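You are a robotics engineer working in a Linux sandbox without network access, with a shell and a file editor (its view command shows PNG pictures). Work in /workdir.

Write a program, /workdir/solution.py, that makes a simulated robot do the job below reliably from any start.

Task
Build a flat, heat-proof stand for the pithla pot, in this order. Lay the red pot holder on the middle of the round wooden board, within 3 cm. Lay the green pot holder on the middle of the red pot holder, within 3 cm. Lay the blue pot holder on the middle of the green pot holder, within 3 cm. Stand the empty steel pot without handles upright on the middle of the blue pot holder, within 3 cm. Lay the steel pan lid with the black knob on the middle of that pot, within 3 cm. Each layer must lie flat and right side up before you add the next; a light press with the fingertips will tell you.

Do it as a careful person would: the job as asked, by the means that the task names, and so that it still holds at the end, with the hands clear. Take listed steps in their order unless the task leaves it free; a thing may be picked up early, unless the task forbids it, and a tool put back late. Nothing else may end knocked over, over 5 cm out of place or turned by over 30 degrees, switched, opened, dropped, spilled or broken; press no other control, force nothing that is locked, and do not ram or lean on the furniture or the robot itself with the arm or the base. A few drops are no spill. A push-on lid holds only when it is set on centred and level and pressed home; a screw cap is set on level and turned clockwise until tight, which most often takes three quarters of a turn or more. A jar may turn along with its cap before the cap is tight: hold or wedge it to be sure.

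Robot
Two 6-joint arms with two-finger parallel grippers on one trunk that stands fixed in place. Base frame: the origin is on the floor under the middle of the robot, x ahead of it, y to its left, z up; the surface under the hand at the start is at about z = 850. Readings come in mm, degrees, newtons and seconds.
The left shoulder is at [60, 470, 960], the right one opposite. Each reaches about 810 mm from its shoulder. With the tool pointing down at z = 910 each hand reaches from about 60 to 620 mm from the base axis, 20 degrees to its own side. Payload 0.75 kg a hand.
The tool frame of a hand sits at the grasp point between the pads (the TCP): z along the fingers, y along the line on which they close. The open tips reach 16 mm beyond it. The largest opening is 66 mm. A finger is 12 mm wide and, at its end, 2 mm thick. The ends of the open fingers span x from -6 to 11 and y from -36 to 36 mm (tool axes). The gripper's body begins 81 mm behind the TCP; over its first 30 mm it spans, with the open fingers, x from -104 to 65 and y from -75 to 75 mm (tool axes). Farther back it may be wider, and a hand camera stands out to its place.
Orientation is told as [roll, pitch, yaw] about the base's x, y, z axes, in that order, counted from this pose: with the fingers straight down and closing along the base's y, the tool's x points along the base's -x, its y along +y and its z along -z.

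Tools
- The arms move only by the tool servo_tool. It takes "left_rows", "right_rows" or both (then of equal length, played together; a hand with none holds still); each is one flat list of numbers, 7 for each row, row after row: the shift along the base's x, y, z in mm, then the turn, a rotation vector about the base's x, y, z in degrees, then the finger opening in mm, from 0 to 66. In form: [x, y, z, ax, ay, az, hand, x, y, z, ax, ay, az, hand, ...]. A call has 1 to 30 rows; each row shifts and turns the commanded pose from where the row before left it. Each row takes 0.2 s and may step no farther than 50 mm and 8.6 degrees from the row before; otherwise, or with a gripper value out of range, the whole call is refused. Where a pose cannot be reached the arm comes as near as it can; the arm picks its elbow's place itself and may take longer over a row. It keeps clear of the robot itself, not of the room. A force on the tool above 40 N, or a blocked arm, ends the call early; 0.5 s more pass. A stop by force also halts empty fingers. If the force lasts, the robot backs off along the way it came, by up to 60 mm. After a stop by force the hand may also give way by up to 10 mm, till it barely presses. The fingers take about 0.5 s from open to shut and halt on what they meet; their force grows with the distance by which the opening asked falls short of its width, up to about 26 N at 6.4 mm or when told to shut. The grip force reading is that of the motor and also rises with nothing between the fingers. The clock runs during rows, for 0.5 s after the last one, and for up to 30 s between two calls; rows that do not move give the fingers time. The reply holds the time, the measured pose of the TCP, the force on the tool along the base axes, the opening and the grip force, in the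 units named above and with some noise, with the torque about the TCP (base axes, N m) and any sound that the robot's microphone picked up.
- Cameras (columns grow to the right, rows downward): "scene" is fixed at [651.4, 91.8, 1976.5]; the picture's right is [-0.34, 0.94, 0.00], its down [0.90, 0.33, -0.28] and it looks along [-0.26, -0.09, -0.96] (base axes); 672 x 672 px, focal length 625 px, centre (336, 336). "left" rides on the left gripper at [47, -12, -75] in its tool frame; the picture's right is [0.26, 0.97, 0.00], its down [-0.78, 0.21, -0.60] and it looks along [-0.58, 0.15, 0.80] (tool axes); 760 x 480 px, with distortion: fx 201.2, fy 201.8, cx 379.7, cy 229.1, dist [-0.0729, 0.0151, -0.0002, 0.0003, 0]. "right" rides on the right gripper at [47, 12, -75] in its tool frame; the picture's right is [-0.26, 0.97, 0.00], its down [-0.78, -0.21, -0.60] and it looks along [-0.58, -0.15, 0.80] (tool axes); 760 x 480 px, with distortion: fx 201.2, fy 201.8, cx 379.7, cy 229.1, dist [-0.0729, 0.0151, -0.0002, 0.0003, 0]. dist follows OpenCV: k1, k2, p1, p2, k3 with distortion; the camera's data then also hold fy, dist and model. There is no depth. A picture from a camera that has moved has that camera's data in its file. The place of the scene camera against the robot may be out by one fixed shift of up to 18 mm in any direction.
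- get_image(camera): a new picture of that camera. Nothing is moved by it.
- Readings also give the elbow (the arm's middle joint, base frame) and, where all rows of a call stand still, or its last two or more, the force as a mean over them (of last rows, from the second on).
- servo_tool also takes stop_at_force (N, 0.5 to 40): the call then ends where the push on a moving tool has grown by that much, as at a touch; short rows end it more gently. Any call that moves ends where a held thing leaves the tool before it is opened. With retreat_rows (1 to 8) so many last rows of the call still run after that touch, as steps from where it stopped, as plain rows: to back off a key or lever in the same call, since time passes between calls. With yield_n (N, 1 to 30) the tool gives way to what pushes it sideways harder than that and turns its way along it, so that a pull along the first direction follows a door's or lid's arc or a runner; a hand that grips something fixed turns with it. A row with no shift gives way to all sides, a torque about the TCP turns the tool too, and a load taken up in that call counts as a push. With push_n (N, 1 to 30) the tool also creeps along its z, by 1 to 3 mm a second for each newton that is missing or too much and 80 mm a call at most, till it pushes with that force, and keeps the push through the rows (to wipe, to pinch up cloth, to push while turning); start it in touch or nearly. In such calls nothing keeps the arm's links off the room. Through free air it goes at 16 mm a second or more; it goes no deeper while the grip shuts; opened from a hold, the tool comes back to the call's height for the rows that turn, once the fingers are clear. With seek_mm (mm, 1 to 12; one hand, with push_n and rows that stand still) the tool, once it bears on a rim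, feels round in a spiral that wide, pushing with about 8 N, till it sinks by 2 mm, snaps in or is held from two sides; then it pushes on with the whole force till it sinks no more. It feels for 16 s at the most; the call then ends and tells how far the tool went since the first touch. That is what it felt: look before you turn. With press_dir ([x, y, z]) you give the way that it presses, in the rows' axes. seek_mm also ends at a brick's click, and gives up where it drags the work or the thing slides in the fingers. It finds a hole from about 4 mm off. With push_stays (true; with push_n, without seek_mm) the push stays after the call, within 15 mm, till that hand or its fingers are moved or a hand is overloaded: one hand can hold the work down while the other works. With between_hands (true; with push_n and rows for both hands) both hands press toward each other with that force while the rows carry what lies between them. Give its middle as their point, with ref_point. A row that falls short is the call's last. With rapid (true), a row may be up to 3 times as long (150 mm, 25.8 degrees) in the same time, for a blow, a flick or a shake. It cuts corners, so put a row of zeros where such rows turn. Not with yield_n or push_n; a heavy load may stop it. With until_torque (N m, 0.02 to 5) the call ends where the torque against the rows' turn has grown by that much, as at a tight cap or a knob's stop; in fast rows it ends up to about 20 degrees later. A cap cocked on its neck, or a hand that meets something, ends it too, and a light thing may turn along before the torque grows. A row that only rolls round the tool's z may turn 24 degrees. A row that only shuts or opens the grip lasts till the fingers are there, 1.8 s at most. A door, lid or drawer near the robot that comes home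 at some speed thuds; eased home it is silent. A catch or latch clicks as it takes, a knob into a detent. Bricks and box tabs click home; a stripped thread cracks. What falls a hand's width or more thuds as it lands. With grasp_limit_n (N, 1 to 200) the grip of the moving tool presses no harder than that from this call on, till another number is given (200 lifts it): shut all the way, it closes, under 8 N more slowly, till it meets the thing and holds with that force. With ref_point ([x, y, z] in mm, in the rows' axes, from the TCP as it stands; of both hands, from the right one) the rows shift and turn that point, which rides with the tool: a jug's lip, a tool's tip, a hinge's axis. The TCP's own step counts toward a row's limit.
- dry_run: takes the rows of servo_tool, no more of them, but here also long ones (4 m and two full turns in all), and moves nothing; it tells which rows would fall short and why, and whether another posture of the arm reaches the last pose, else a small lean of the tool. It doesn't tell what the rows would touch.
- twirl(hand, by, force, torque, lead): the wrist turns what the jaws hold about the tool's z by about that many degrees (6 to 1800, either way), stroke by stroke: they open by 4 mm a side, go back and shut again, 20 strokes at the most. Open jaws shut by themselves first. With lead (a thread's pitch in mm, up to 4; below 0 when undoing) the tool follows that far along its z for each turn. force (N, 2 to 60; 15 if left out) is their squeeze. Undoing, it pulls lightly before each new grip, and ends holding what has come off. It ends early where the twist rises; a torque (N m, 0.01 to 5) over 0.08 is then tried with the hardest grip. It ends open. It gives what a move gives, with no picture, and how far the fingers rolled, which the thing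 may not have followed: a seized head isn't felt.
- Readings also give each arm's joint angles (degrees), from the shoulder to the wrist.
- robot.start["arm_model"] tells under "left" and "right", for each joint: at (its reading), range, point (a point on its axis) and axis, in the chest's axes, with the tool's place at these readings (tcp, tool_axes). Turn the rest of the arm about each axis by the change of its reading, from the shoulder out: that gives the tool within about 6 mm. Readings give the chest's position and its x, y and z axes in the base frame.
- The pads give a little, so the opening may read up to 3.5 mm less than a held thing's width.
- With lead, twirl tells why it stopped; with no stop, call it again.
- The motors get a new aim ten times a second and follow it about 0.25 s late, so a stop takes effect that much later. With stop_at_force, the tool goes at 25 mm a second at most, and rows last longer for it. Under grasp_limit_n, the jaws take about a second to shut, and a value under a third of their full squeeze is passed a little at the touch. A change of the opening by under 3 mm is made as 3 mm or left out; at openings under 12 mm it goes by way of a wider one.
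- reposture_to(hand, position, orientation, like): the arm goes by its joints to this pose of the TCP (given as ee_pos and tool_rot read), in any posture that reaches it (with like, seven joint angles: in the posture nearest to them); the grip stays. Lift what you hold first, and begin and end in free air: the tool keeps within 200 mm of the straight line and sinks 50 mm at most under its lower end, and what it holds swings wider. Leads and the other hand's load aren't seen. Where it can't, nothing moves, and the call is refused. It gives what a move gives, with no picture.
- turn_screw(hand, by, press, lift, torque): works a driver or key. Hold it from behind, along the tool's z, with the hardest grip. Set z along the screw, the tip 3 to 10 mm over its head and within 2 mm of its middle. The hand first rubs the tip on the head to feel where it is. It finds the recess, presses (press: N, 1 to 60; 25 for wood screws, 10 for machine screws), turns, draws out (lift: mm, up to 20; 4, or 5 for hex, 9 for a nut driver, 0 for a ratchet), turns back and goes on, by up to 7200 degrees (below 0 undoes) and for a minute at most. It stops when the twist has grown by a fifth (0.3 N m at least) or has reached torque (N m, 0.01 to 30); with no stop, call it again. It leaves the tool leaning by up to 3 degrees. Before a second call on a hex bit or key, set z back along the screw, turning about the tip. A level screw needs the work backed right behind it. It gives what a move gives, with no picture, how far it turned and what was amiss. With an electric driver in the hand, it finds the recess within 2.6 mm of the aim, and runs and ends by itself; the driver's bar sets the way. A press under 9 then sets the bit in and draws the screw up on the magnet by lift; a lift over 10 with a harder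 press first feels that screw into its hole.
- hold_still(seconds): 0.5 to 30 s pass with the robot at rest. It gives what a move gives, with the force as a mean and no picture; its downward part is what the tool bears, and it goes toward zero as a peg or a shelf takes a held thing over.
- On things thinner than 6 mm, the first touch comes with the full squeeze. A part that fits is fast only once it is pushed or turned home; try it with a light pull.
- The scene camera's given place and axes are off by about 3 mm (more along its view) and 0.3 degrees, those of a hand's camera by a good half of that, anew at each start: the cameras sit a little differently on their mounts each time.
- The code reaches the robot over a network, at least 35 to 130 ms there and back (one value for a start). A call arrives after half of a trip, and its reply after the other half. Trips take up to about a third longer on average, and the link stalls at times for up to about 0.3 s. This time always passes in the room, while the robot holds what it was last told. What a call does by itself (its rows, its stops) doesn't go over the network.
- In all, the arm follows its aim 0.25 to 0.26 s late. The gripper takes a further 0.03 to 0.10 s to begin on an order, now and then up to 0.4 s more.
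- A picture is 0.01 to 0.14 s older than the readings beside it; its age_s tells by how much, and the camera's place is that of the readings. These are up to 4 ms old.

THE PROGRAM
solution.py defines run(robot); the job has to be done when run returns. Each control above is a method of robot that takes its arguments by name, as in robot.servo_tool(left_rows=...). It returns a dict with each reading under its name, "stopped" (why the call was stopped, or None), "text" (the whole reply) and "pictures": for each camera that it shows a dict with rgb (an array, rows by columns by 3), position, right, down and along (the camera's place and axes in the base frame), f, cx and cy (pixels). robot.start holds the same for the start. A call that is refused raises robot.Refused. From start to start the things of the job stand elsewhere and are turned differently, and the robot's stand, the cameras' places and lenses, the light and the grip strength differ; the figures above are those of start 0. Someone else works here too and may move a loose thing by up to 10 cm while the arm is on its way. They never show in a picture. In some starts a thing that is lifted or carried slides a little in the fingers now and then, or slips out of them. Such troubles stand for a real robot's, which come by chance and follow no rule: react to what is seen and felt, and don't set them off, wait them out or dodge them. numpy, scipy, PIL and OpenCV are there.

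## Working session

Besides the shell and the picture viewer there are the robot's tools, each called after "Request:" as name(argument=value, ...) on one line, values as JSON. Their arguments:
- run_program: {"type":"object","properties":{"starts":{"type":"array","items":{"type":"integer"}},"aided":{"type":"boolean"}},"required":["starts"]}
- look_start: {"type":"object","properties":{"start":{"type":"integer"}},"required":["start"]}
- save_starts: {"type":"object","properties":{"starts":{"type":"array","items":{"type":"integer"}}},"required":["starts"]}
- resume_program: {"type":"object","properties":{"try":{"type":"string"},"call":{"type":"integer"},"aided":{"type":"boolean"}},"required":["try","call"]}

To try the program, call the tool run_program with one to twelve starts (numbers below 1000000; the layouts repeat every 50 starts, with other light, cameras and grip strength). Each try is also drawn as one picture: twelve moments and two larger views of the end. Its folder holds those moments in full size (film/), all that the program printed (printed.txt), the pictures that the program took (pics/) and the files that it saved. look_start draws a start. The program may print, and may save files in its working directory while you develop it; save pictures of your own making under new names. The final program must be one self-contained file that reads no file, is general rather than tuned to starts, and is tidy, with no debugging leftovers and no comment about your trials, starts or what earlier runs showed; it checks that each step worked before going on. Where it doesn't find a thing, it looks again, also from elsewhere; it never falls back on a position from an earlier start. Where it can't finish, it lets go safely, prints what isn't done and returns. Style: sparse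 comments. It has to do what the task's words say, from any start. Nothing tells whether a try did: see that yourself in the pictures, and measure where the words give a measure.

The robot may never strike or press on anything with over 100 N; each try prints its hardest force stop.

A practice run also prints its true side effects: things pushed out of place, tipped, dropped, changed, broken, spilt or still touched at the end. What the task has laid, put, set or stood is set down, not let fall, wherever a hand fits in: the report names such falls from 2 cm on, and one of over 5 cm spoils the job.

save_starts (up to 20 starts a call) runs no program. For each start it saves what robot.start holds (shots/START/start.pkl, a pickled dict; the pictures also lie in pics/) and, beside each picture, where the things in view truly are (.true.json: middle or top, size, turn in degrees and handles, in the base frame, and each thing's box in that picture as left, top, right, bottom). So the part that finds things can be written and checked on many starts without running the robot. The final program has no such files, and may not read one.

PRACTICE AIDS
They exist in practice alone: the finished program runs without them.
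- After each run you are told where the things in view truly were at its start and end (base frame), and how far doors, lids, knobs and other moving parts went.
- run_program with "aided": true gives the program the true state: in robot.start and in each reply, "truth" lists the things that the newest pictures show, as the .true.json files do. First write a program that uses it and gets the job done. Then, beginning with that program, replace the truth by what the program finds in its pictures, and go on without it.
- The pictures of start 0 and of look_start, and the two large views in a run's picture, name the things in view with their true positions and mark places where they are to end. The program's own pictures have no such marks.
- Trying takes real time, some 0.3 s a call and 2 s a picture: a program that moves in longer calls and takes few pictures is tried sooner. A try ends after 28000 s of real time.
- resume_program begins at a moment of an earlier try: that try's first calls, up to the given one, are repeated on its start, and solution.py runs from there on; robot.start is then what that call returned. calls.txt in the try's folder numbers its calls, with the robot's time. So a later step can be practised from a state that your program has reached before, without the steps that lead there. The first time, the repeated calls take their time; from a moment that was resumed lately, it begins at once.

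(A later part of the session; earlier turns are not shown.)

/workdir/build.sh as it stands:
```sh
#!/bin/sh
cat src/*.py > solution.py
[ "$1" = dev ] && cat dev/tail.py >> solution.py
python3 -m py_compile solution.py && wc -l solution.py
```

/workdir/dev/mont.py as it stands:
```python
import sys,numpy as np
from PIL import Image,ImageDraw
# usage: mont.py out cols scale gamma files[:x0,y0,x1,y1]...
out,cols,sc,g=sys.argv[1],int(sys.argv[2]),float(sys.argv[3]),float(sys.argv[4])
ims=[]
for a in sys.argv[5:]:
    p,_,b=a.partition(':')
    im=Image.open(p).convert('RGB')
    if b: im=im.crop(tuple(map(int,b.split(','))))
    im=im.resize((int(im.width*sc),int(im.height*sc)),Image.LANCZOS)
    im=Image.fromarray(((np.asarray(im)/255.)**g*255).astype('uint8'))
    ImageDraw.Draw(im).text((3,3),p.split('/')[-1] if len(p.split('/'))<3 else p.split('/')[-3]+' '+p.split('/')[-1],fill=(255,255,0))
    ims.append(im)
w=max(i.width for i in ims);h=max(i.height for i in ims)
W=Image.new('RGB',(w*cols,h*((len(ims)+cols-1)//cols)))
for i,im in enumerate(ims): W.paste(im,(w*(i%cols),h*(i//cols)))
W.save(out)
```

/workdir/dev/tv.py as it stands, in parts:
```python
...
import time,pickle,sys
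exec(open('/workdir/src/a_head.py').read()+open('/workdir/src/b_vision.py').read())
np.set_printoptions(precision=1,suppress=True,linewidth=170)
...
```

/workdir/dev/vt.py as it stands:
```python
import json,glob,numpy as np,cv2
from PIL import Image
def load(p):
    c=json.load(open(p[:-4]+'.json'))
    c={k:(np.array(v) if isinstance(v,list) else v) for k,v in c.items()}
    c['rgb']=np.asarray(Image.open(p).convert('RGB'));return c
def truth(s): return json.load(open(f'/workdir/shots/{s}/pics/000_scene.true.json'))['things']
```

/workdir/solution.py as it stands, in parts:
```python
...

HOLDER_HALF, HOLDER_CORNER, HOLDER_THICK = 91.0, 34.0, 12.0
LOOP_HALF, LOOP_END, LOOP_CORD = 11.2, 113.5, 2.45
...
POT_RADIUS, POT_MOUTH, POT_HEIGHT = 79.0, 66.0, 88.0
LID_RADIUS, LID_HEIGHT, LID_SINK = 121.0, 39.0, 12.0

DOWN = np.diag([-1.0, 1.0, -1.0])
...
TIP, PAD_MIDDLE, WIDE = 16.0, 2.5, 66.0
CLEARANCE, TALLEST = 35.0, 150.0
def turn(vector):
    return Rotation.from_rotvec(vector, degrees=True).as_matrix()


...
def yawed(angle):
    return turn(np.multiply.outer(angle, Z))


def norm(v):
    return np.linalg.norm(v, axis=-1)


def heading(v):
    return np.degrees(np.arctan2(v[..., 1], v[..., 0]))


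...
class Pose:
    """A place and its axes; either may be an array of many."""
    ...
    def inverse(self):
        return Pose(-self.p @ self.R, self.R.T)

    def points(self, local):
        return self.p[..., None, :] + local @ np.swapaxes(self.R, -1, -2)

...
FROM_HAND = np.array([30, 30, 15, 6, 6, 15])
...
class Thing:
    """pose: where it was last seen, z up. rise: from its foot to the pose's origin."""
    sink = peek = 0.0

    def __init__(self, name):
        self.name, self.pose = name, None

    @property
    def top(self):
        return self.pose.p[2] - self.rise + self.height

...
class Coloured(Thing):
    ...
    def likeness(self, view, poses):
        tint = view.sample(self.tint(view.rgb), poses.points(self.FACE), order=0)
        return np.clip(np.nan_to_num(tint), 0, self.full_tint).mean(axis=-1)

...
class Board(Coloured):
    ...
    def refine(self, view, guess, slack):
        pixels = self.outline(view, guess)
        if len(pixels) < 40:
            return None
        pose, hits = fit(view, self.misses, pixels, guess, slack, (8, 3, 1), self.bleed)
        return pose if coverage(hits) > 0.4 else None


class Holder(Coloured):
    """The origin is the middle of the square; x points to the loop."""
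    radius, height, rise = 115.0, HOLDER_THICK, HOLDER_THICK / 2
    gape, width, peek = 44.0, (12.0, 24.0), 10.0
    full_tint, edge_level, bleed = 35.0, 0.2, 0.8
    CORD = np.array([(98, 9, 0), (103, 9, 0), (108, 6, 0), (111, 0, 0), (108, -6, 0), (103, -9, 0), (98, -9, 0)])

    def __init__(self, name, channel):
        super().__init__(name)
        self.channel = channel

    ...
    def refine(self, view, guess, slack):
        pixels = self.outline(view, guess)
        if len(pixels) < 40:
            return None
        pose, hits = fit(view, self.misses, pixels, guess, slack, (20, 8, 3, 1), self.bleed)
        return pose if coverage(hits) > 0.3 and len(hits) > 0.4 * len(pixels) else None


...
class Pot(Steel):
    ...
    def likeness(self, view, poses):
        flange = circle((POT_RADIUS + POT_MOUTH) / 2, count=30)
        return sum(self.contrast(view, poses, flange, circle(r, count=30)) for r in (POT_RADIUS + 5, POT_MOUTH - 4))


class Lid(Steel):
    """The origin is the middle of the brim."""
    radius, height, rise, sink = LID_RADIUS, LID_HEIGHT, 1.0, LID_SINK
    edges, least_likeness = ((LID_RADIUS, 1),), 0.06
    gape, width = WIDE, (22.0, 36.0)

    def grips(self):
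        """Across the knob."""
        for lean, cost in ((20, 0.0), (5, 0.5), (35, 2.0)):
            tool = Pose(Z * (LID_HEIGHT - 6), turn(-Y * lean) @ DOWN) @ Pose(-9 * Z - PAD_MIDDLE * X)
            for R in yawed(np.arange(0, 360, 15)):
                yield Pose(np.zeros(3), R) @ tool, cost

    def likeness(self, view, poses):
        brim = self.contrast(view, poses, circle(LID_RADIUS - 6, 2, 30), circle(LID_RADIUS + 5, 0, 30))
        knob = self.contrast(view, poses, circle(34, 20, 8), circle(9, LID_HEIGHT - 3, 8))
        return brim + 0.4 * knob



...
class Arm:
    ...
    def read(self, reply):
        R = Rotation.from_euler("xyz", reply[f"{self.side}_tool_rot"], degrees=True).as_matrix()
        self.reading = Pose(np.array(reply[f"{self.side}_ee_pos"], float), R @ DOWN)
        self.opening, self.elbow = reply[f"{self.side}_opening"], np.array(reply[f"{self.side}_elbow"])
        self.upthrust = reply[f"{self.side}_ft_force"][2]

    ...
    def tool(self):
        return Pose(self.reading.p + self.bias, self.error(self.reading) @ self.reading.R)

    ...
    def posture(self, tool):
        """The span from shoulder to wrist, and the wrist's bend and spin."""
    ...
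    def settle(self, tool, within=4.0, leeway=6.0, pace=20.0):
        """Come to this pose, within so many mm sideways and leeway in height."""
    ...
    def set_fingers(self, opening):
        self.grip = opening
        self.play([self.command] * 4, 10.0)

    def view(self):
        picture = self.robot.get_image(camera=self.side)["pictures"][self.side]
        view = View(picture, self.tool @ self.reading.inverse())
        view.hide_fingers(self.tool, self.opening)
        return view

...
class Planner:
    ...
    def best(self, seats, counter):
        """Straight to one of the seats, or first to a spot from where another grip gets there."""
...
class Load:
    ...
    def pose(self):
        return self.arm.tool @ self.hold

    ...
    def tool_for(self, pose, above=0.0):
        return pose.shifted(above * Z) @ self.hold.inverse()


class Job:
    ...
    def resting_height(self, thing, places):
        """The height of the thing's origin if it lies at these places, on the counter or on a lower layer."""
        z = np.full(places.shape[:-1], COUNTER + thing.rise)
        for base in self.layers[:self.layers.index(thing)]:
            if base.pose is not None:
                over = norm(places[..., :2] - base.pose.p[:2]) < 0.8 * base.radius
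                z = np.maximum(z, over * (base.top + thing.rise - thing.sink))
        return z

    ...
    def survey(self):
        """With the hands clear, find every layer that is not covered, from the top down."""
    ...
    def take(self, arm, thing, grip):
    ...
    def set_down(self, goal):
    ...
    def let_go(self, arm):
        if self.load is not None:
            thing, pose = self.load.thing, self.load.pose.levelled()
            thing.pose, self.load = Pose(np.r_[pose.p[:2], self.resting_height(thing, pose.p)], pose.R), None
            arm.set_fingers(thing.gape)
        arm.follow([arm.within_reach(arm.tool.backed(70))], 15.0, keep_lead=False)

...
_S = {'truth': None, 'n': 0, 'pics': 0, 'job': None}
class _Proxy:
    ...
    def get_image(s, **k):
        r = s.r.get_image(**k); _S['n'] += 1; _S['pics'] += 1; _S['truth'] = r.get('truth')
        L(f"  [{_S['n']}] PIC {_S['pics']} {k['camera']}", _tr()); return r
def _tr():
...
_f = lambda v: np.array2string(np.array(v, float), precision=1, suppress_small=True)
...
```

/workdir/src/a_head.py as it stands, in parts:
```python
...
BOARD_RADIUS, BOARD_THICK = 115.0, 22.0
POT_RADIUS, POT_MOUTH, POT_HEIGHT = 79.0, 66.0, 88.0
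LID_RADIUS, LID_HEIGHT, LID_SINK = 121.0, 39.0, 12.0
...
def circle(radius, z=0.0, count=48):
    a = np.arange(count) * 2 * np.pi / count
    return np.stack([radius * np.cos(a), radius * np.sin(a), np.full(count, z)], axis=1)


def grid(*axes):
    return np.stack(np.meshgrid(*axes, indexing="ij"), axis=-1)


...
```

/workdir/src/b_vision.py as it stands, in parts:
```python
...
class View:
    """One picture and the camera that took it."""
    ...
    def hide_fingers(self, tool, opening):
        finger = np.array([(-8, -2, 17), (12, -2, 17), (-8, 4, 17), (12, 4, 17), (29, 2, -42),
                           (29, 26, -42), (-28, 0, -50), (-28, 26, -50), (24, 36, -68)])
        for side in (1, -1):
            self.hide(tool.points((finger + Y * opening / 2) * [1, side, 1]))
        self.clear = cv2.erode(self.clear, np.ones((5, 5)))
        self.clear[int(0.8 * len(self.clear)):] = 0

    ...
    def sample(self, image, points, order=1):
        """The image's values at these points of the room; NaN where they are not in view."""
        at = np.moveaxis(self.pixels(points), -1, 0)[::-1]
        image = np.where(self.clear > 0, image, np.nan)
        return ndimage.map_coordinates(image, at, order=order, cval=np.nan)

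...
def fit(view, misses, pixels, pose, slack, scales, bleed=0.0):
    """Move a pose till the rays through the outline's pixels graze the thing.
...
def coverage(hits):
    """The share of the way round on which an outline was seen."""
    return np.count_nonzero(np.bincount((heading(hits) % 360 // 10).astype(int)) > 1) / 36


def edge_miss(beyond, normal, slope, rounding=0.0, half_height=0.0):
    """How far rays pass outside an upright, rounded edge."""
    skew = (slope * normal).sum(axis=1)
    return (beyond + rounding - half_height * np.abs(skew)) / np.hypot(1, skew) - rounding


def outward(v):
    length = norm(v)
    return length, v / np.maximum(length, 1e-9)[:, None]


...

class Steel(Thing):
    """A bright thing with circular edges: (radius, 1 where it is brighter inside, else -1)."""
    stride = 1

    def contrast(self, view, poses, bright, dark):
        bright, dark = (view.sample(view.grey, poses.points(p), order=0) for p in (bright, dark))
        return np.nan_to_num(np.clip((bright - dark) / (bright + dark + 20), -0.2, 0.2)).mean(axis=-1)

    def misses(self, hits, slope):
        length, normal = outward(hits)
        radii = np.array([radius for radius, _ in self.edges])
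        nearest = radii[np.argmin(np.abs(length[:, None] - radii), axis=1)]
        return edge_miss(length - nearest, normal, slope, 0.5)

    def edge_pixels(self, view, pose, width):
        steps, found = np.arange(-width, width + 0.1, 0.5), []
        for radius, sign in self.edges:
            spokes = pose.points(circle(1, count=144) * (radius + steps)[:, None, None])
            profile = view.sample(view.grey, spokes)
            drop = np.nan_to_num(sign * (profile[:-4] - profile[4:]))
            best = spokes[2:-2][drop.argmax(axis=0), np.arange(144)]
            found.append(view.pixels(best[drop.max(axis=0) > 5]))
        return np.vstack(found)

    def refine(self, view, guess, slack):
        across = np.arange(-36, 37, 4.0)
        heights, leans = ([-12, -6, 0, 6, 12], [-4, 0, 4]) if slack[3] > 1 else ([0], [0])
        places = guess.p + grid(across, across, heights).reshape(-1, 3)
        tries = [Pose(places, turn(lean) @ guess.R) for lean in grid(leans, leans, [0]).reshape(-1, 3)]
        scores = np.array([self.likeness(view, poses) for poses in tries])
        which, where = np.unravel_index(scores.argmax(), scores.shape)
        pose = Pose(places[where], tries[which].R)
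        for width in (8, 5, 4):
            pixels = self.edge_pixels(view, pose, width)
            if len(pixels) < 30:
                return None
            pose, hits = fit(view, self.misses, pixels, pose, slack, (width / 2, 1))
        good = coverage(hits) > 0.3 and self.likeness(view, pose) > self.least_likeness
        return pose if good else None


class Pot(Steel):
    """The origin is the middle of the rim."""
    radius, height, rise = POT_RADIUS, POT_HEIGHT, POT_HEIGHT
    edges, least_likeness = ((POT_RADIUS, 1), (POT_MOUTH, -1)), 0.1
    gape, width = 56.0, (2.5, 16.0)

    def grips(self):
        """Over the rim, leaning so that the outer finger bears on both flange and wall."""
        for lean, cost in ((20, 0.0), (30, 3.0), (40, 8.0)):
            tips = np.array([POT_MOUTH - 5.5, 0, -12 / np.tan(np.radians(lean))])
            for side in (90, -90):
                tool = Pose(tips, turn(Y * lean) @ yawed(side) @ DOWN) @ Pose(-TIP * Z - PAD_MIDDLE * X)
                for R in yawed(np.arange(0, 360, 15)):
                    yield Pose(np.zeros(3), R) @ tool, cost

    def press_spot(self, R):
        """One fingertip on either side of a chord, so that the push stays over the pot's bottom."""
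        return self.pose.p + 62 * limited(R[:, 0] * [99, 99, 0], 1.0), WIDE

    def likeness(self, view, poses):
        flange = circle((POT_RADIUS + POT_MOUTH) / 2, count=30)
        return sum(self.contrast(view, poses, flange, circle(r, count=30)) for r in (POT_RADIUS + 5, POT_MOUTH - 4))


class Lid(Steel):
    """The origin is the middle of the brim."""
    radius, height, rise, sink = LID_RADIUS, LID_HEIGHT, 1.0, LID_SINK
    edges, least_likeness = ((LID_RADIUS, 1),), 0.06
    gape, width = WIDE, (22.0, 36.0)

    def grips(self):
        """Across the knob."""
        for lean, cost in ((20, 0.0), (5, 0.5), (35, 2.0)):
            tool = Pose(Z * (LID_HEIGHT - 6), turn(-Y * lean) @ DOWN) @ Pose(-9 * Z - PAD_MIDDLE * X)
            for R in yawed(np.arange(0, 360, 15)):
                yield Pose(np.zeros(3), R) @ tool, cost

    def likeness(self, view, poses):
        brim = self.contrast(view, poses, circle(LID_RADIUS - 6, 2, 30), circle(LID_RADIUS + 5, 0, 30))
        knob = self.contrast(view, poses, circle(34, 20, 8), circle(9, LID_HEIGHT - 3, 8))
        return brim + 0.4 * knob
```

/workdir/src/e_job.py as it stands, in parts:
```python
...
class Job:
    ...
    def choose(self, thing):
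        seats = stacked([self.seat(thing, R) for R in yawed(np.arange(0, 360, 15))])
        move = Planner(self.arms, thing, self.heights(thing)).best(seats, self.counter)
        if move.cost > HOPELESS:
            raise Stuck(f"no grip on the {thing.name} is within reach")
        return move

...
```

View /workdir/runs/010_start0/film.png

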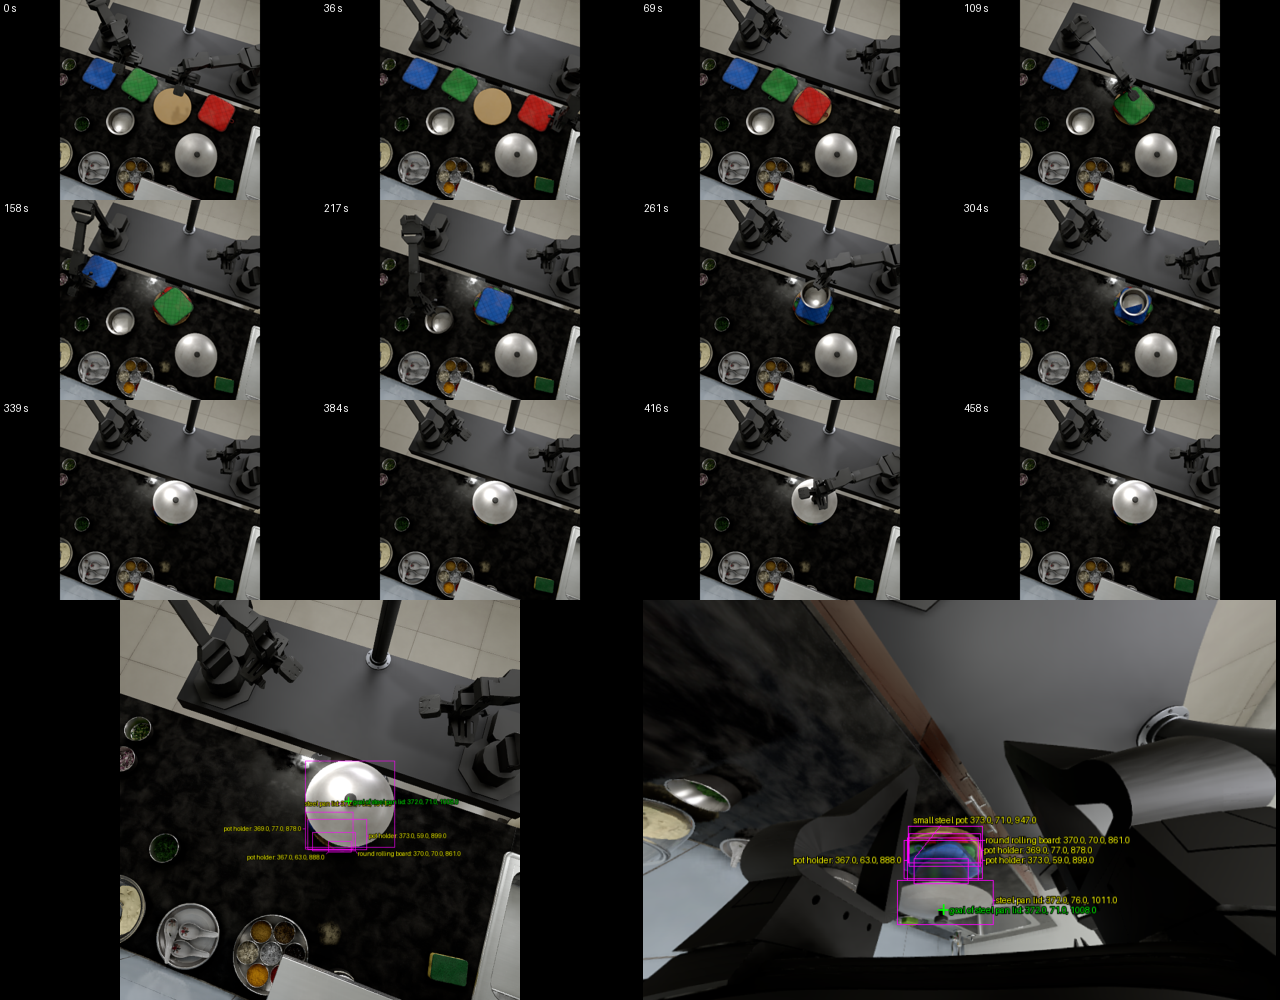

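```bash
cd /workdir && awk '/^PRESS pan/{f++} f==3' runs/010_start0/log.txt | head -24 | sed 's/  */ /g'; awk '/^PRESS steel/{f++} f==1' runs/010_start0/log.txt | head -20 | sed 's/  */ /g'
python3 - <<'E'
import re
for f in ('a_head','b_vision','e_job'):
    s=open(f'/workdir/src/{f}.py').read()
    s=s.replace("LID_RADIUS, LID_HEIGHT, LID_SINK = 121.0, 39.0, 12.0","LID_RADIUS, LID_HEIGHT = 121.0, 39.0")
    s=s.replace("HOLDER_THICK = 91.0, 34.0, 12.0","HOLDER_THICK = 91.0, 34.0, 10.5")
    s=s.replace("sink = peek = 0.0","peek = 0.0").replace(" - thing.sink","")
    s=s.replace("radius, height, rise, sink = LID_RADIUS, LID_HEIGHT, 1.0, LID_SINK","radius, height, rise = LID_RADIUS, LID_HEIGHT, 1.0")
    s=s.replace("115.0, HOLDER_THICK, HOLDER_THICK / 2","115.0, HOLDER_THICK, 6.0")
    open(f'/workdir/src/{f}.py','w').write(s)
E
cat > dev/x_pot.py <<'E'

def _exp(robot):
    J = Job(robot); J.survey(); pot = J.layers[4]; _S['thing'] = pot; arm = J.arms[1]
    for lean, d in ((10, 33), (10, 48), (0, 40), (20, 18), (20, 25), (30, 12), (30, 18)):
        a = heading(arm.shoulder - pot.pose.p)
        tips = np.array([72.5 - d * np.tan(np.radians(lean)), 0, -d])
        grip = Pose(np.zeros(3), pot.pose.R.T @ yawed(a - 20)) @ Pose(tips, turn(Y * lean) @ yawed(-90) @ DOWN) @ Pose(-TIP * Z - PAD_MIDDLE * X)
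        if abs(arm.posture(pot.pose @ grip)[2]) > 90:
            grip = grip @ Pose(np.zeros(3), yawed(180))
        try:
            J.take(arm, pot, grip); h0 = J.load.hold
            robot.get_image(camera='scene'); t0 = _tr()
            arm.settle(J.load.tool_for(J.load.source, CLEARANCE), 6.0, 12.0, 10.0)
            v = arm.view(); best = None
            for k in (0, 6, -6, 12, -12, 18):
                g = arm.tool @ Pose(np.zeros(3), turn(X * k)) @ h0
                p = pot.refine(v, g, FROM_HAND)
                if p is not None and (best is None or pot.likeness(v, p) > best[0]): best = (pot.likeness(v, p), p)
            if best:
                h = arm.tool.inverse() @ best[1]; J.load.hold = h
                rim = h.inverse().points(np.array([[2.5, 0, TIP], [2.5, 0, 0]]))
                print(lean, d, 'op', arm.opening, 'closed', t0[-40:], '| lifted', _tr()[-32:], '| lean in pot', _f(np.degrees(np.arccos(-h.R[2, 2]))), 'h', _f(h.p), 'R', _f(h.R[:, 2] * 57.3), 'tips r,z', _f([norm(rim[0, :2]), rim[0, 2]]), f'{best[0]:.2f}')
            else: print(lean, d, 'op', arm.opening, 'not seen', _tr())
            J.set_down(J.load.source)
        except Trouble as e:
            print(lean, d, e, arm.opening); arm.set_fingers(56); J.let_go(arm)
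        J.survey(); print('   after', _tr()[6:])
_run = _exp
E
./build.sh dev; cat dev/x_pot.py >> solution.py
```

```text
PRESS pan lid
 [421] l p [ 356.8 88.5 1098.1] lead [ 1.2 -0.2 -7. ] [ 0.7 -0.9 0.9] op 11.8 f [ 1.4 -2.9 7. ] [559. 93.5 3.8] 
 [422] l p [ 361.4 88.5 1054.7] lead [-2.2 -0.5 4.5] [-0.1 -2. 0.8] op 11.8 f [ 9.4 -12.5 6.5] [540.8 86.6 3.2] 
 [423] l p [ 360.4 88.1 1056.4] lead [-4.7 -0.3 14.2] [-1. -2.3 0.5] op 11.8 f [ 7.9 -8.5 0.5] [540.1 86.3 2.7] 
 [424] l p [ 358.2 87.6 1064.2] lead [-4.9 0.4 16.1] [-1.3 -2.2 0.3] op 11.8 f [ 2.2 -0.7 -6.9] [541.3 86.7 2.6] 
 [425] l p [ 357.9 87.1 1064.7] lead [-4.7 1.2 12.9] [-1.2 -2.1 0.3] op 11.8 f [ 13.8 -16.5 7.8] [541.1 86.5 2.5] 
 [426] l p [ 358.1 86.8 1063. ] lead [-4.9 1.5 11.9] [-1.1 -2.1 0.3] op 11.8 f [ 14.6 -15.9 7.4] [540.2 86.1 2.5] 
 [427] l p [ 357.4 87. 1060. ] lead [-4.3 2. 12.2] [-1.1 -2.1 0.3] op 11.8 f [ 13.7 -17.2 7.4] [538. 85.4 2.5] 
 [428] l p [ 357.3 87.6 1056.8] lead [-3.9 2.1 12.7] [-1.2 -2.1 0.3] op 11.8 f [ 13.5 -17.3 7.1] [536.1 84.8 2.5] 
 [429] l p [ 357.2 88. 1054.2] lead [-3.4 2. 12.5] [-1.1 -2.1 0.2] op 11.8 f [ 12.6 -17.1 7.8] [534.1 84.1 2.4] 
 [430] l p [ 356.9 88.2 1051.2] lead [-2.8 1.9 12.8] [-1.1 -2.1 0.2] op 11.8 f [ 12.8 -17.8 6.7] [532.2 83.5 2.4] 
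 [431] l p [ 357.3 88.1 1050.5] lead [-2.6 2. 10.8] [-1. -2. 0.2] op 11.8 f [ 10.9 -16.3 6.4] [531.7 83.2 2.4] 
 [432] l p [ 357. 88.3 1047.2] lead [-2.3 1.8 11.4] [-1.1 -2.1 0.2] op 11.8 f [ 12.6 -17.2 6.5] [530. 82.7 2.4] 
 [433] l p [ 356.9 88.7 1044. ] lead [-1.7 1.4 11.9] [-1.1 -2.1 0.2] op 11.8 f [ 11.6 -17.1 5.9] [528. 82. 2.5] 
 [434] l p [ 357.6 88.7 1041.3] lead [-1.9 1.2 11.9] [-1. -2. 0.2] op 11.8 f [ 11.7 -16.4 5.9] [526.6 81.4 2.5] 
 [435] l p [ 357.6 88.9 1039.1] lead [-1.7 0.8 11.4] [-1. -2. 0.2] op 11.8 f [ 11.1 -16.3 5.9] [525.3 80.9 2.6] 
 [436] l p [ 358. 88.4 1036.8] lead [-1.9 1. 10.9] [-0.9 -1.9 0.2] op 11.8 f [ 10.9 -15.1 5.5] [524.3 80.4 2.6] 
 [437] l p [ 357.6 88.8 1034.6] lead [-1.5 0.5 10.4] [-0.8 -1.9 0.3] op 11.8 f [ 11.8 -16.2 6.2] [522.4 79.8 2.6] 
 [438] l p [ 357.9 88.4 1034.6] lead [-1.6 0.6 7.7] [-0.7 -1.7 0.2] op 11.8 f [ 10.9 -15.3 7.7] [522.1 79.5 2.5] 
 [439] l p [ 357.6 89. 1034.3] lead [-1.3 0. 5.3] [-0.3 -1.4 0.2] op 11.8 f [ 9.9 -14. 9.6] [519.8 78.7 2.5] 
 [440] l p [ 357.9 88.7 1034.3] lead [-1.6 0.3 2.6] [-0.2 -1.3 0.2] op 11.8 f [ 9.4 -13.3 9.3] [519.5 78.4 2.5] 
 [441] l p [ 357.2 90.1 1041. ] lead [-0.9 -1.1 8.1] [-0.5 -1.5 0.2] op 11.8 f [-5.3 5.6 -8.2] [523. 80.1 2.6] 
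 [442] l p [ 356.7 89. 1099.3] lead [ 1.3 -0.7 -3.2] [ 0.8 -0.7 0.5] op 11.8 f [-12.6 13.7 -9.6] [558.9 93.6 3.4] 
 => press pan l felt 1041.0 top 1023
PRESS steel pot
 [276] l p [ 358.3 131.9 1055.7] lead [-0.1 -1.9 -7.3] [ 0.7 -0.7 0.8] op 65.7 f [ 0.3 -1.5 6. ] [507.1 81.1 8.1] 
 [277] l p [ 359.8 131.3 1023.1] lead [-1.8 -3.2 -6.9] [ 1.1 -0.8 0.6] op 65.7 f [ 1.6 -0.7 5.5] [489.3 74.6 6.9] 
 [278] l p [ 358.4 130.7 1020.1] lead [-1.2 -3.2 -6.3] [ 1. -0.8 0.6] op 65.7 f [1.4 0.1 5. ] [487.6 74.2 6.7] 
 [279] l p [ 358. 130.7 1017.3] lead [-0.9 -3.5 -5.9] [ 1. -0.8 0.6] op 65.7 f [ 2.1 -1.8 6.6] [485.9 73.6 6.6] 
 [280] l p [ 358.6 130. 1015.5] lead [-1.4 -3.2 -6.4] [ 1.1 -0.8 0.6] op 65.7 f [1.3 0. 7.7] [485.4 73.2 6.6] 
 [281] l p [ 358.7 129.8 1013.4] lead [-1.8 -3. -6.7] [ 1.1 -0.6 0.5] op 65.7 f [ 1.5 -0.1 6.4] [484.1 72.7 6.6] 
 [282] l p [ 358.5 129.8 1011.4] lead [-1.8 -2.8 -7. ] [ 1. -0.7 0.5] op 65.7 f [ 1.6 -0.2 5.8] [483.3 72.5 6.6] 
 [283] l p [ 357.9 130. 1008.6] lead [-1.4 -2.9 -6.6] [ 1.1 -0.8 0.6] op 65.7 f [ 3. -0.6 6.3] [481.5 71.9 6.6] 
 [284] l p [ 357.8 130.4 1006.9] lead [-1.2 -3.3 -7.3] [ 1. -0.7 0.5] op 65.7 f [ 1.8 -2.5 9.7] [480.3 71.6 6.6] 
 [285] l p [ 358.9 130.3 1006.1] lead [-2.1 -3.4 -8.8] [ 1.1 -0.4 0.3] op 65.9 f [ 1.8 -1.7 11.2] [479.8 71.2 6.3] 
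 [286] l p [ 359.3 130. 1005.7] lead [ -2.5 -3.1 -10.8] [ 1.2 -0.3 0.2] op 65.7 f [ 3.5 -1. 12.7] [479.7 71. 6.2] 
 [287] l p [ 359.8 129.8 1005. ] lead [ -3. -2.9 -12.4] [ 1.3 -0.1 0.2] op 65.9 f [ 4.8 -3.8 16.7] [479.1 70.6 6.2] 
 [288] l p [ 357.6 130.8 1005.7] lead [-0.8 -3.9 -2.5] [ 0.7 -0.8 0.3] op 65.7 f [-9.6 11.5 -4.5] [480.2 71.7 6.2] 
 [289] l p [ 357.1 129.9 1053.3] lead [1.1 0.1 0.1] [ 0.3 -1.4 0.3] op 65.7 f [-9. 8.8 -6.6] [508.5 81.7 7.3] 
 => press steel felt 1005.7 top 996
SURVEY
 [290] l p [ 154. 252.9 1064.7] lead [-2.9 1.7 -3. ] [-0. -1.5 -0. ] op 65.7 f [ 6.2 -10.5 3.7] [385.8 91.1 11.2] 
 [291] PIC 48 scene truth [372.0, 73.0, 947.0] yaw -117.0 tilt 1 z [901.0, 993.0]
 => survey rou[363.3 66.4 861. ]-0 red[360.1 61.5 878. ]75 gre[366.2 72.4 890. ]-122 blu[364. 74.2 902. ]-90 ste[367.5 70.4 996. ]0 pan[585.3 289.7 851. ]0 off [ 1.8 1.8 1.2 3.9 309.1]
1089 solution.py
```

Request:
run_program(starts=[17], aided=true)

```text
start 17: the program ran to its end; ended at 297 s after 304 calls; force stops 0; side effects: none; picture: runs/011_start17/film.png
truly, at the start (base frame, mm): pot holder middle [327.0, 367.0, 856.0], turned -13.0 degrees; round rolling board middle [370.0, 120.0, 861.0], turned -90.0 degrees; pot holder middle [350.0, -120.0, 856.0], turned -90.0 degrees; pot holder middle [335.0, -337.0, 856.0], turned -92.0 degrees; small steel pot middle [554.0, -198.0, 894.0], turned 1.0 degrees; steel pan lid middle [590.0, 340.0, 870.0], turned -90.0 degrees; top brown cabinet drawer middle [521.0, 150.0, 728.0], slid to 0.0 (shut 0.0, open 575.0)
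truly, at the end (base frame, mm): pot holder middle [327.0, 367.0, 856.0], turned -13.0 degrees; round rolling board middle [370.0, 120.0, 861.0], turned -90.0 degrees; pot holder middle [331.0, -120.0, 856.0], turned -94.0 degrees; pot holder middle [334.0, -337.0, 856.0], turned -92.0 degrees; small steel pot middle [381.0, -222.0, 905.0], turned 30.0 degrees; steel pan lid middle [590.0, 340.0, 870.0], turned -90.0 degrees
truly, parts that move: top brown cabinet drawer slides from 0 (shut) to 575 (open) mm: 0 at the start, 0 to 0 on the way, 0 at the end
10 33 op 4.3 closed , 895.0] yaw 1.0 tilt 1 z [850.0, 939.0] | lifted  yaw 1.0 tilt 1 z [886.0, 976.0] | lean in pot 3.6 h [  6.4 -81.1   7.2] R [ -1.1  -3.4 -57.2] tips r,z [ 80.6 -13.5] 0.12
   after [532.0, -200.0, 894.0] yaw 5.0 tilt 0 z [850.0, 938.0]
10 48 op 4.3 not seen truth [532.0, -197.0, 931.0] yaw 9.0 tilt 5 z [879.0, 983.0]
   after [532.0, -197.0, 894.0] yaw 15.0 tilt 0 z [850.0, 938.0]
0 40 op 5.6 closed  895.0] yaw 17.0 tilt 1 z [849.0, 940.0] | lifted yaw 17.0 tilt 7 z [859.0, 969.0] | lean in pot 0.8 h [  7.  -83.9  -1.4] R [ -0.8  -0.1 -57.3] tips r,z [ 84.  -17.5] 0.10
   after [511.0, -195.0, 894.0] yaw 16.0 tilt 0 z [850.0, 938.0]
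20 18 op 7.6 closed  897.0] yaw 16.0 tilt 2 z [849.0, 944.0] | lifted yaw 16.0 tilt 2 z [885.0, 980.0] | lean in pot 15.1 h [  9.6 -85.1  34.7] R [  3.2 -14.5 -55.3] tips r,z [87.3 -4. ] 0.15
   after [485.0, -195.0, 894.0] yaw 18.0 tilt 0 z [850.0, 938.0]
20 25 op 7.3 closed  900.0] yaw 20.0 tilt 6 z [846.0, 953.0] | lifted yaw 20.0 tilt 6 z [881.0, 989.0] | lean in pot 6.9 h [  6.3 -80.9  21.9] R [ -1.2  -6.7 -56.9] tips r,z [81.1 -3.6] 0.13
   after [463.0, -201.0, 900.0] yaw 21.0 tilt 7 z [843.0, 956.0]
30 12 op 7.6 closed  901.0] yaw 25.0 tilt 5 z [848.0, 954.0] | lifted yaw 25.0 tilt 4 z [883.0, 987.0] | lean in pot 21. h [  2.1 -76.3  60.5] R [  0.1 -20.6 -53.5] tips r,z [87.2 14.2] 0.16
   after [426.0, -211.0, 902.0] yaw 30.0 tilt 9 z [841.0, 963.0]
30 18 op 5.6 closed  912.0] yaw 28.0 tilt 6 z [857.0, 967.0] | lifted aw 28.0 tilt 19 z [837.0, 979.0] | lean in pot 38.5 h [  6.1 -50.5  61.8] R [ -1.9 -35.6 -44.8] tips r,z [68.1  4.5] 0.14
   after [381.0, -222.0, 905.0] yaw 30.0 tilt 2 z [858.0, 952.0]
```

```bash
cd /workdir && ls runs/011_start17/pics | grep png | tr '\n' ' '; grep -E "PIC|sight" runs/011_start17/log.txt | head -24 | sed 's/  */ /g'; cd runs/011_start17/pics; F=$(ls *_right.png | tail -n +2); set -- $F; python3 /workdir/dev/mont.py /tmp/m.png 2 1 0.7 $3 $4 $8 ${16}
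```

```text
000_left.png 000_right.png 000_scene.png 004_scene.png 007_right.png 009_right.png 012_right.png 021_scene.png 024_right.png 066_scene.png 068_right.png 071_right.png 073_right.png 076_scene.png 079_right.png 110_scene.png 112_right.png 115_right.png 117_right.png 120_scene.png 123_right.png 172_scene.png 174_right.png 176_right.png 178_right.png 187_scene.png 190_right.png 227_scene.png 229_right.png 231_right.png 233_right.png 236_scene.png 239_right.png 264_scene.png 266_right.png 268_right.png 270_right.png 275_scene.png 278_right.png 307_scene.png 309_right.png 311_right.png 313_right.png 316_scene.png 319_right.png 335_scene.png  [3] PIC 1 scene 
 [5] PIC 2 right truth [554.0, -198.0, 894.0] yaw 1.0 tilt 0 z [850.0, 938.0]
 => sight True bias [7.2 1.9 5.2] twist [-4.3 -1. 1.2]
 [7] PIC 3 right truth [554.0, -198.0, 894.0] yaw 1.0 tilt 0 z [850.0, 938.0]
 => sight True bias [ 2.9 -0.1 4.3] twist [-4.5 -2. 1.1]
 [10] PIC 4 right truth [554.0, -198.0, 894.0] yaw 1.0 tilt 0 z [850.0, 938.0]
 => sight True bias [5.6 2. 4.3] twist [-4.6 -1.8 1.1]
 [18] PIC 5 scene truth [550.0, -199.0, 895.0] yaw 1.0 tilt 1 z [850.0, 939.0]
 [21] PIC 6 right truth [550.0, -199.0, 931.0] yaw 1.0 tilt 1 z [886.0, 976.0]
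 [57] PIC 7 scene truth [532.0, -200.0, 894.0] yaw 5.0 tilt 0 z [850.0, 938.0]
 [59] PIC 8 right truth [532.0, -200.0, 894.0] yaw 5.0 tilt 0 z [850.0, 938.0]
 => sight True bias [ 2.5 -1.3 3.8] twist [-4.1 -2.7 1.3]
 [61] PIC 9 right truth [532.0, -200.0, 894.0] yaw 5.0 tilt 0 z [850.0, 938.0]
 => sight True bias [ 2.4 -1. 4.1] twist [-4.1 -2.2 1.3]
 [63] PIC 10 right truth [532.0, -200.0, 894.0] yaw 5.0 tilt 0 z [850.0, 938.0]
 => sight True bias [ 2.4 -0.4 4.2] twist [-4.2 -2. 1.3]
 [66] PIC 11 scene truth [531.0, -196.0, 899.0] yaw 9.0 tilt 6 z [847.0, 951.0]
 [69] PIC 12 right truth [532.0, -197.0, 931.0] yaw 9.0 tilt 5 z [879.0, 983.0]
 [95] PIC 13 scene truth [532.0, -197.0, 894.0] yaw 15.0 tilt 0 z [850.0, 938.0]
 [97] PIC 14 right truth [532.0, -197.0, 894.0] yaw 15.0 tilt 0 z [850.0, 938.0]
 => sight True bias [ 2.6 -4.2 0.1] twist [-3.5 -2.8 1.4]
 [99] PIC 15 right truth [532.0, -197.0, 894.0] yaw 15.0 tilt 0 z [850.0, 938.0]
 => sight True bias [ 5.8 -0.9 1.6] twist [-3.6 -2. 1.4]
 [101] PIC 16 right truth [532.0, -197.0, 894.0] yaw 15.0 tilt 0 z [850.0, 938.0]
```

View /tmp/m.png

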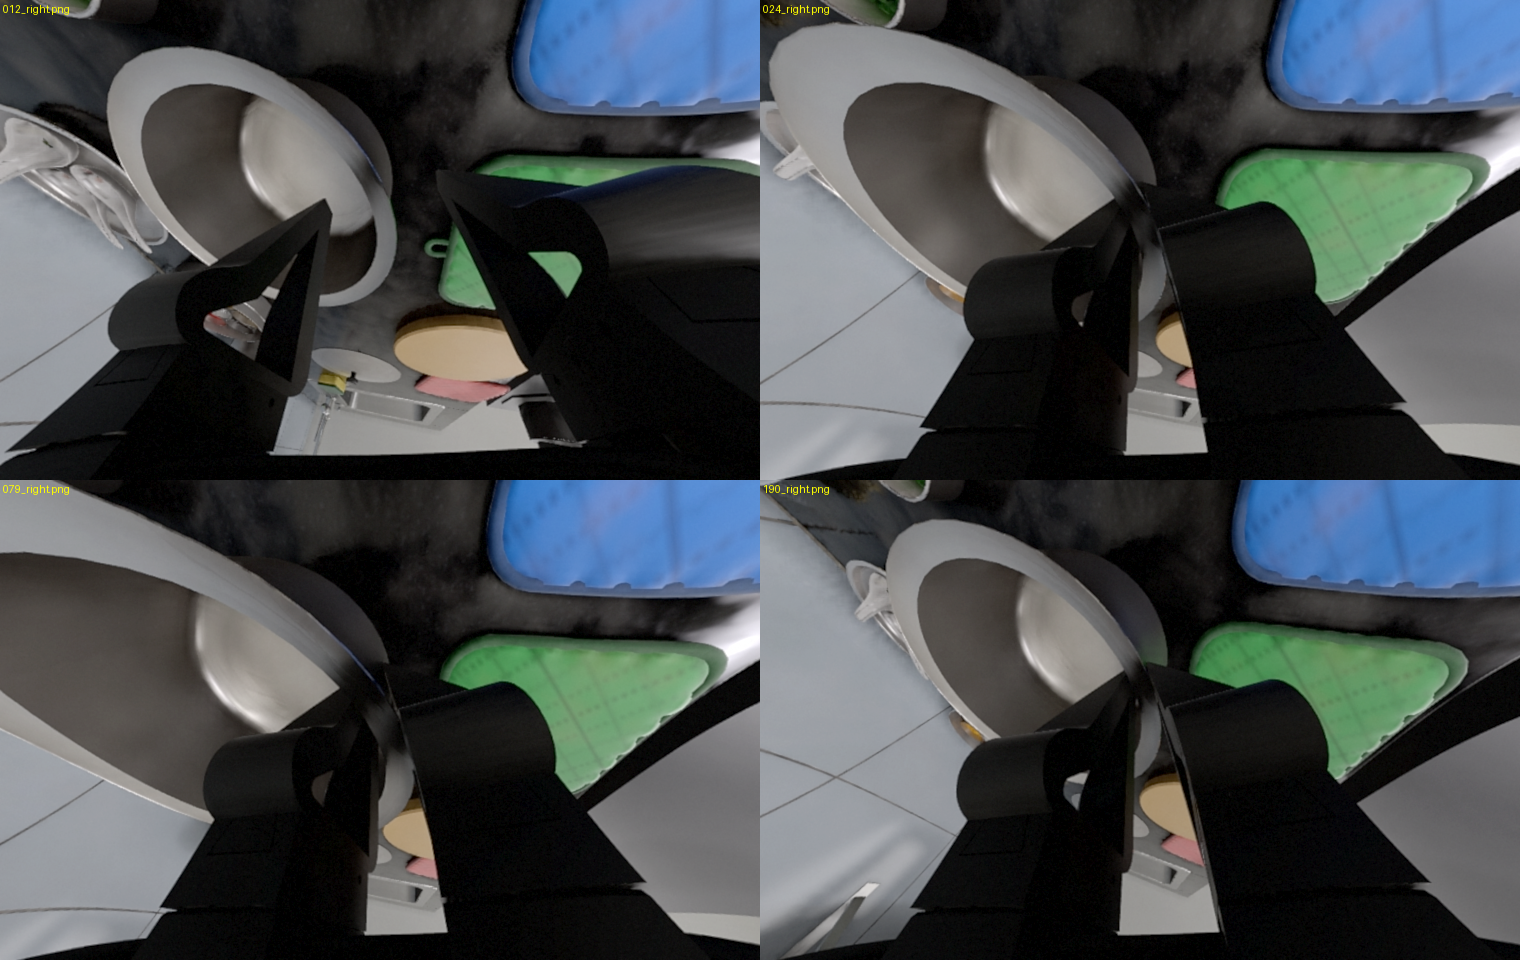

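```bash
cd /workdir && python3 - <<'E'
b=open('src/b_vision.py').read()
i=b.index('class Steel');j=b.index('class Pot(')
b=b[:i]+'''class Steel(Thing):
    """A bright thing with circular edges: (radius, height, 1 where it is brighter inside, else -1)."""
    stride = 1

    def contrast(self, view, poses, bright, dark):
        bright, dark = (view.sample(view.grey, poses.points(p), order=0) for p in (bright, dark))
        return np.nan_to_num(np.clip((bright - dark) / (bright + dark + 20), -0.2, 0.2)).mean(axis=-1)

    def misses(self, hits, slope):
        misses = []
        for radius, z, _ in self.edges:
            length, normal = outward(hits + z * slope)
            misses.append(edge_miss(length - radius, normal, slope, 0.5))
        return np.choose(np.abs(misses).argmin(axis=0), misses)

    def edge_pixels(self, view, pose, width):
        steps, found = np.arange(-width, width + 0.1, 0.5), []
        for radius, z, sign in self.edges:
            spokes = pose.points(circle(1, count=144) * (radius + steps)[:, None, None] + z * Z)
            profile = view.sample(view.grey, spokes)
            drop = np.nan_to_num(sign * (profile[:-4] - profile[4:]))
            best = spokes[2:-2][drop.argmax(axis=0), np.arange(144)]
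            found.append(view.pixels(best[drop.max(axis=0) > 5]))
        return np.vstack(found)

    def refine(self, view, guess, slack):
        across = np.arange(-36, 37, 4.0)
        heights, leans = ([-12, -6, 0, 6, 12], [-4, 0, 4]) if slack[3] > 1 else ([0], [0])
        places = guess.p + grid(across, across, heights).reshape(-1, 3)
        tries = [Pose(places, turn(lean) @ guess.R) for lean in grid(leans, leans, [0]).reshape(-1, 3)]
        scores = np.array([self.likeness(view, poses) for poses in tries])
        which, where = np.unravel_index(scores.argmax(), scores.shape)
        pose = Pose(places[where], tries[which].R)
        for width in (8, 5, 4):
            pixels = self.edge_pixels(view, pose, width)
            if len(pixels) < 30:
                return None
            pose, hits = fit(view, self.misses, pixels, pose, slack, (width / 2, 1))
        good = coverage(hits) > 0.3 and self.likeness(view, pose) > self.least_likeness
        return pose if good else None


'''+b[j:]
b=b.replace("((POT_RADIUS, 1), (POT_MOUTH, -1))","((POT_RADIUS, 0, 1), (POT_MOUTH, -POT_FLARE, -1))").replace("((LID_RADIUS, 1),)","((LID_RADIUS, 0, 1),)")
b=b.replace('''        flange = circle((POT_RADIUS + POT_MOUTH) / 2, count=30)
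        return sum(self.contrast(view, poses, flange, circle(r, count=30)) for r in (POT_RADIUS + 5, POT_MOUTH - 4))
''','''        flange = circle((POT_RADIUS + POT_MOUTH) / 2, -POT_FLARE / 2, 30)
        beside = circle(POT_RADIUS + 5, 0, 30), circle(POT_MOUTH - 4, -POT_FLARE, 30)
        return sum(self.contrast(view, poses, flange, dark) for dark in beside)
''')
open('src/b_vision.py','w').write(b)
a=open('src/a_head.py').read()
a=a.replace("POT_RADIUS, POT_MOUTH, POT_HEIGHT = 79.0, 66.0, 88.0","POT_RADIUS, POT_MOUTH, POT_FLARE, POT_HEIGHT = 79.0, 66.0, 5.0, 88.0")
open('src/a_head.py','w').write(a)
E
cat > dev/hv.py <<'E'
from vt import *
import time,pickle,sys
exec(''.join(open(f).read() for f in sorted(glob.glob('/workdir/src/*.py'))))
np.set_printoptions(precision=1,suppress=True,linewidth=170)
def handview(path,opening):
    c=load(path);s=1 if 'right' in path else -1
    A=np.array([[-0.26*s,0.97,0],[-0.78,-0.21*s,-0.6],[-0.58,-0.15*s,0.8]])
    W=np.array([c['right'],c['down'],c['along']]);U,_,V=np.linalg.svd(W.T@A);R=U@V
    tool=Pose(c['position']-R@[47,12*s,-75],R);v=View(c);v.hide_fingers(tool,opening);return v,tool
def draw(v,th,pose,col=(255,255,0)):
    im=((v.rgb/255)**0.7*255).astype('uint8').copy();im[v.clear==0]//=2
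    rings=[circle(r,z,200) for r,z,_ in th.edges] if isinstance(th,Steel) else [th.rim()]
    for ring in rings:
        for p in v.pixels(pose.points(ring)): cv2.circle(im,tuple(np.round(p).astype(int).tolist()),1 if len(ring)>99 else 2,col,-1 if len(ring)<99 else 0)
    return im
E
cat > dev/p1.py <<'E'
from hv import *
pot=Pot('p')
for f,c in (('007',(554,-198)),('009',(554,-198)),('012',(554,-198)),('073',(532,-200)),('117',(532,-197))):
    v,tool=handview(f'/workdir/runs/011_start17/pics/{f}_right.png',56)
    out=[]
    for h in (0,2,4,5,6,7,8,10):
        POT_FLARE=h;Pot.edges=((79,0,1),(66,-h,-1))
        p=pot.refine(v,Pose(np.array([*c,938.])),FROM_HAND)
        if p is None: out.append('None');continue
        px=pot.edge_pixels(v,p,4);p,hits=fit(v,pot.misses,px,p,FROM_HAND,(1,))
        rays=v.rays(px);eye,al=(v.eye-p.p)@p.R,rays@p.R;sl=al[:,:2]/al[:,2:];r=pot.misses(eye[:2]-sl*eye[2],sl)
        out.append(f'h{h}:{np.median(abs(r)):.2f}')
        if h in(0,6): out.append(str(p.p)+str(p.lean[:2]))
    print(f,*out)
E
cd dev && python3 p1.py
```

```text
007 h0:0.41 [ 546.6 -210.6  929.2][3.  3.2] h2:0.46 h4:0.52 h5:1.13 h6:0.95 [ 549.7 -208.5  927.8][2.4 3.6] h7:0.49 h8:0.41 h10:0.19
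009 h0:0.34 [ 552.6 -210.9  928.7][2.6 4.1] h2:0.12 h4:0.39 h5:0.40 h6:0.11 [ 552.7 -210.9  928.6][2.7 3.9] h7:0.10 h8:0.20 h10:0.40
012 h0:0.18 [ 554.8 -211.4  929.4][2.6 3.9] h2:0.45 h4:0.34 h5:0.50 h6:0.18 [ 552.8 -210.9  932.1][2.8 4.8] h7:0.13 h8:0.18 h10:0.33
073 h0:0.47 [ 529.8 -217.   929.2][3.4 2.7] h2:0.44 h4:0.77 h5:0.81 h6:0.92 [ 530.9 -213.7  932.9][3.1 2.7] h7:0.72 h8:0.21 h10:0.27
117 h0:0.40 [ 532.4 -209.   931.3][2.  3.9] h2:0.45 h4:0.98 h5:0.27 h6:0.18 [ 532.5 -209.   931.3][2.1 3.8] h7:0.16 h8:0.17 h10:0.16
```

```bash
cd /workdir/dev && cat > p2.py <<'E'
from hv import *
from scipy.optimize import least_squares
pot=Pot('p');ims=[]
for f,c in (('007',(554,-198)),('009',(554,-198)),('012',(554,-198)),('073',(532,-200)),('117',(532,-197)),('115',(532,-197))):
    v,tool=handview(f'/workdir/runs/011_start17/pics/{f}_right.png',56)
    POT_FLARE=7;Pot.edges=((79,0,1),(66,-7,-1))
    p=pot.refine(v,Pose(np.array([*c,938.])),FROM_HAND)
    for it in range(3):
        E=Pot.edges
        Pot.edges=E[:1];po=pot.edge_pixels(v,p,4);Pot.edges=E[1:];pi=pot.edge_pixels(v,p,6);Pot.edges=E
        def res(x):
            P=Pose(p.p+x[:3],turn([x[3],x[4],0])@p.R);o=[]
            for px,r,z in ((po,79,0),(pi,x[5],x[6])):
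                rays=v.rays(px);eye,al=(v.eye-P.p)@P.R,rays@P.R;sl=al[:,:2]/al[:,2:];l,n=outward(eye[:2]-sl*(eye[2]-z));o.append(edge_miss(l-r,n,sl,0.5))
            return np.concatenate(o)
        s=least_squares(res,[0,0,0,0,0,E[1][0],E[1][1]],loss='cauchy',f_scale=0.3);x=s.x
        p=Pose(p.p+x[:3],turn([x[3],x[4],0])@p.R);Pot.edges=((79,0,1),(x[5],x[6],-1))
    print(f,x[5:],np.median(abs(s.fun)).round(2),p.p,p.lean)
    ims.append(draw(v,pot,p)[:380,:520])
Image.fromarray(np.vstack([np.hstack(ims[:3]),np.hstack(ims[3:])])).save('/tmp/m.png')
E
python3 p2.py
```

```text
007 [68.5 -3.7] 0.02 [ 550.  -208.5  927.8] [ 2.6  3.8 -0. ]
009 [68.7 -3.6] 0.05 [ 552.8 -211.   928.6] [ 2.8  4.  -0. ]
012 [68.8 -3.6] 0.06 [ 555.1 -211.6  929.4] [ 2.7  4.  -0. ]
073 [68.8 -3.4] 0.1 [ 533.2 -214.8  929.4] [ 2.5  4.  -0. ]
117 [68.8 -3.5] 0.04 [ 532.6 -209.2  931.4] [ 2.1  3.9 -0. ]
115 [68.8 -3.6] 0.02 [ 530.7 -207.3  931.7] [ 2.   3.9 -0. ]
```

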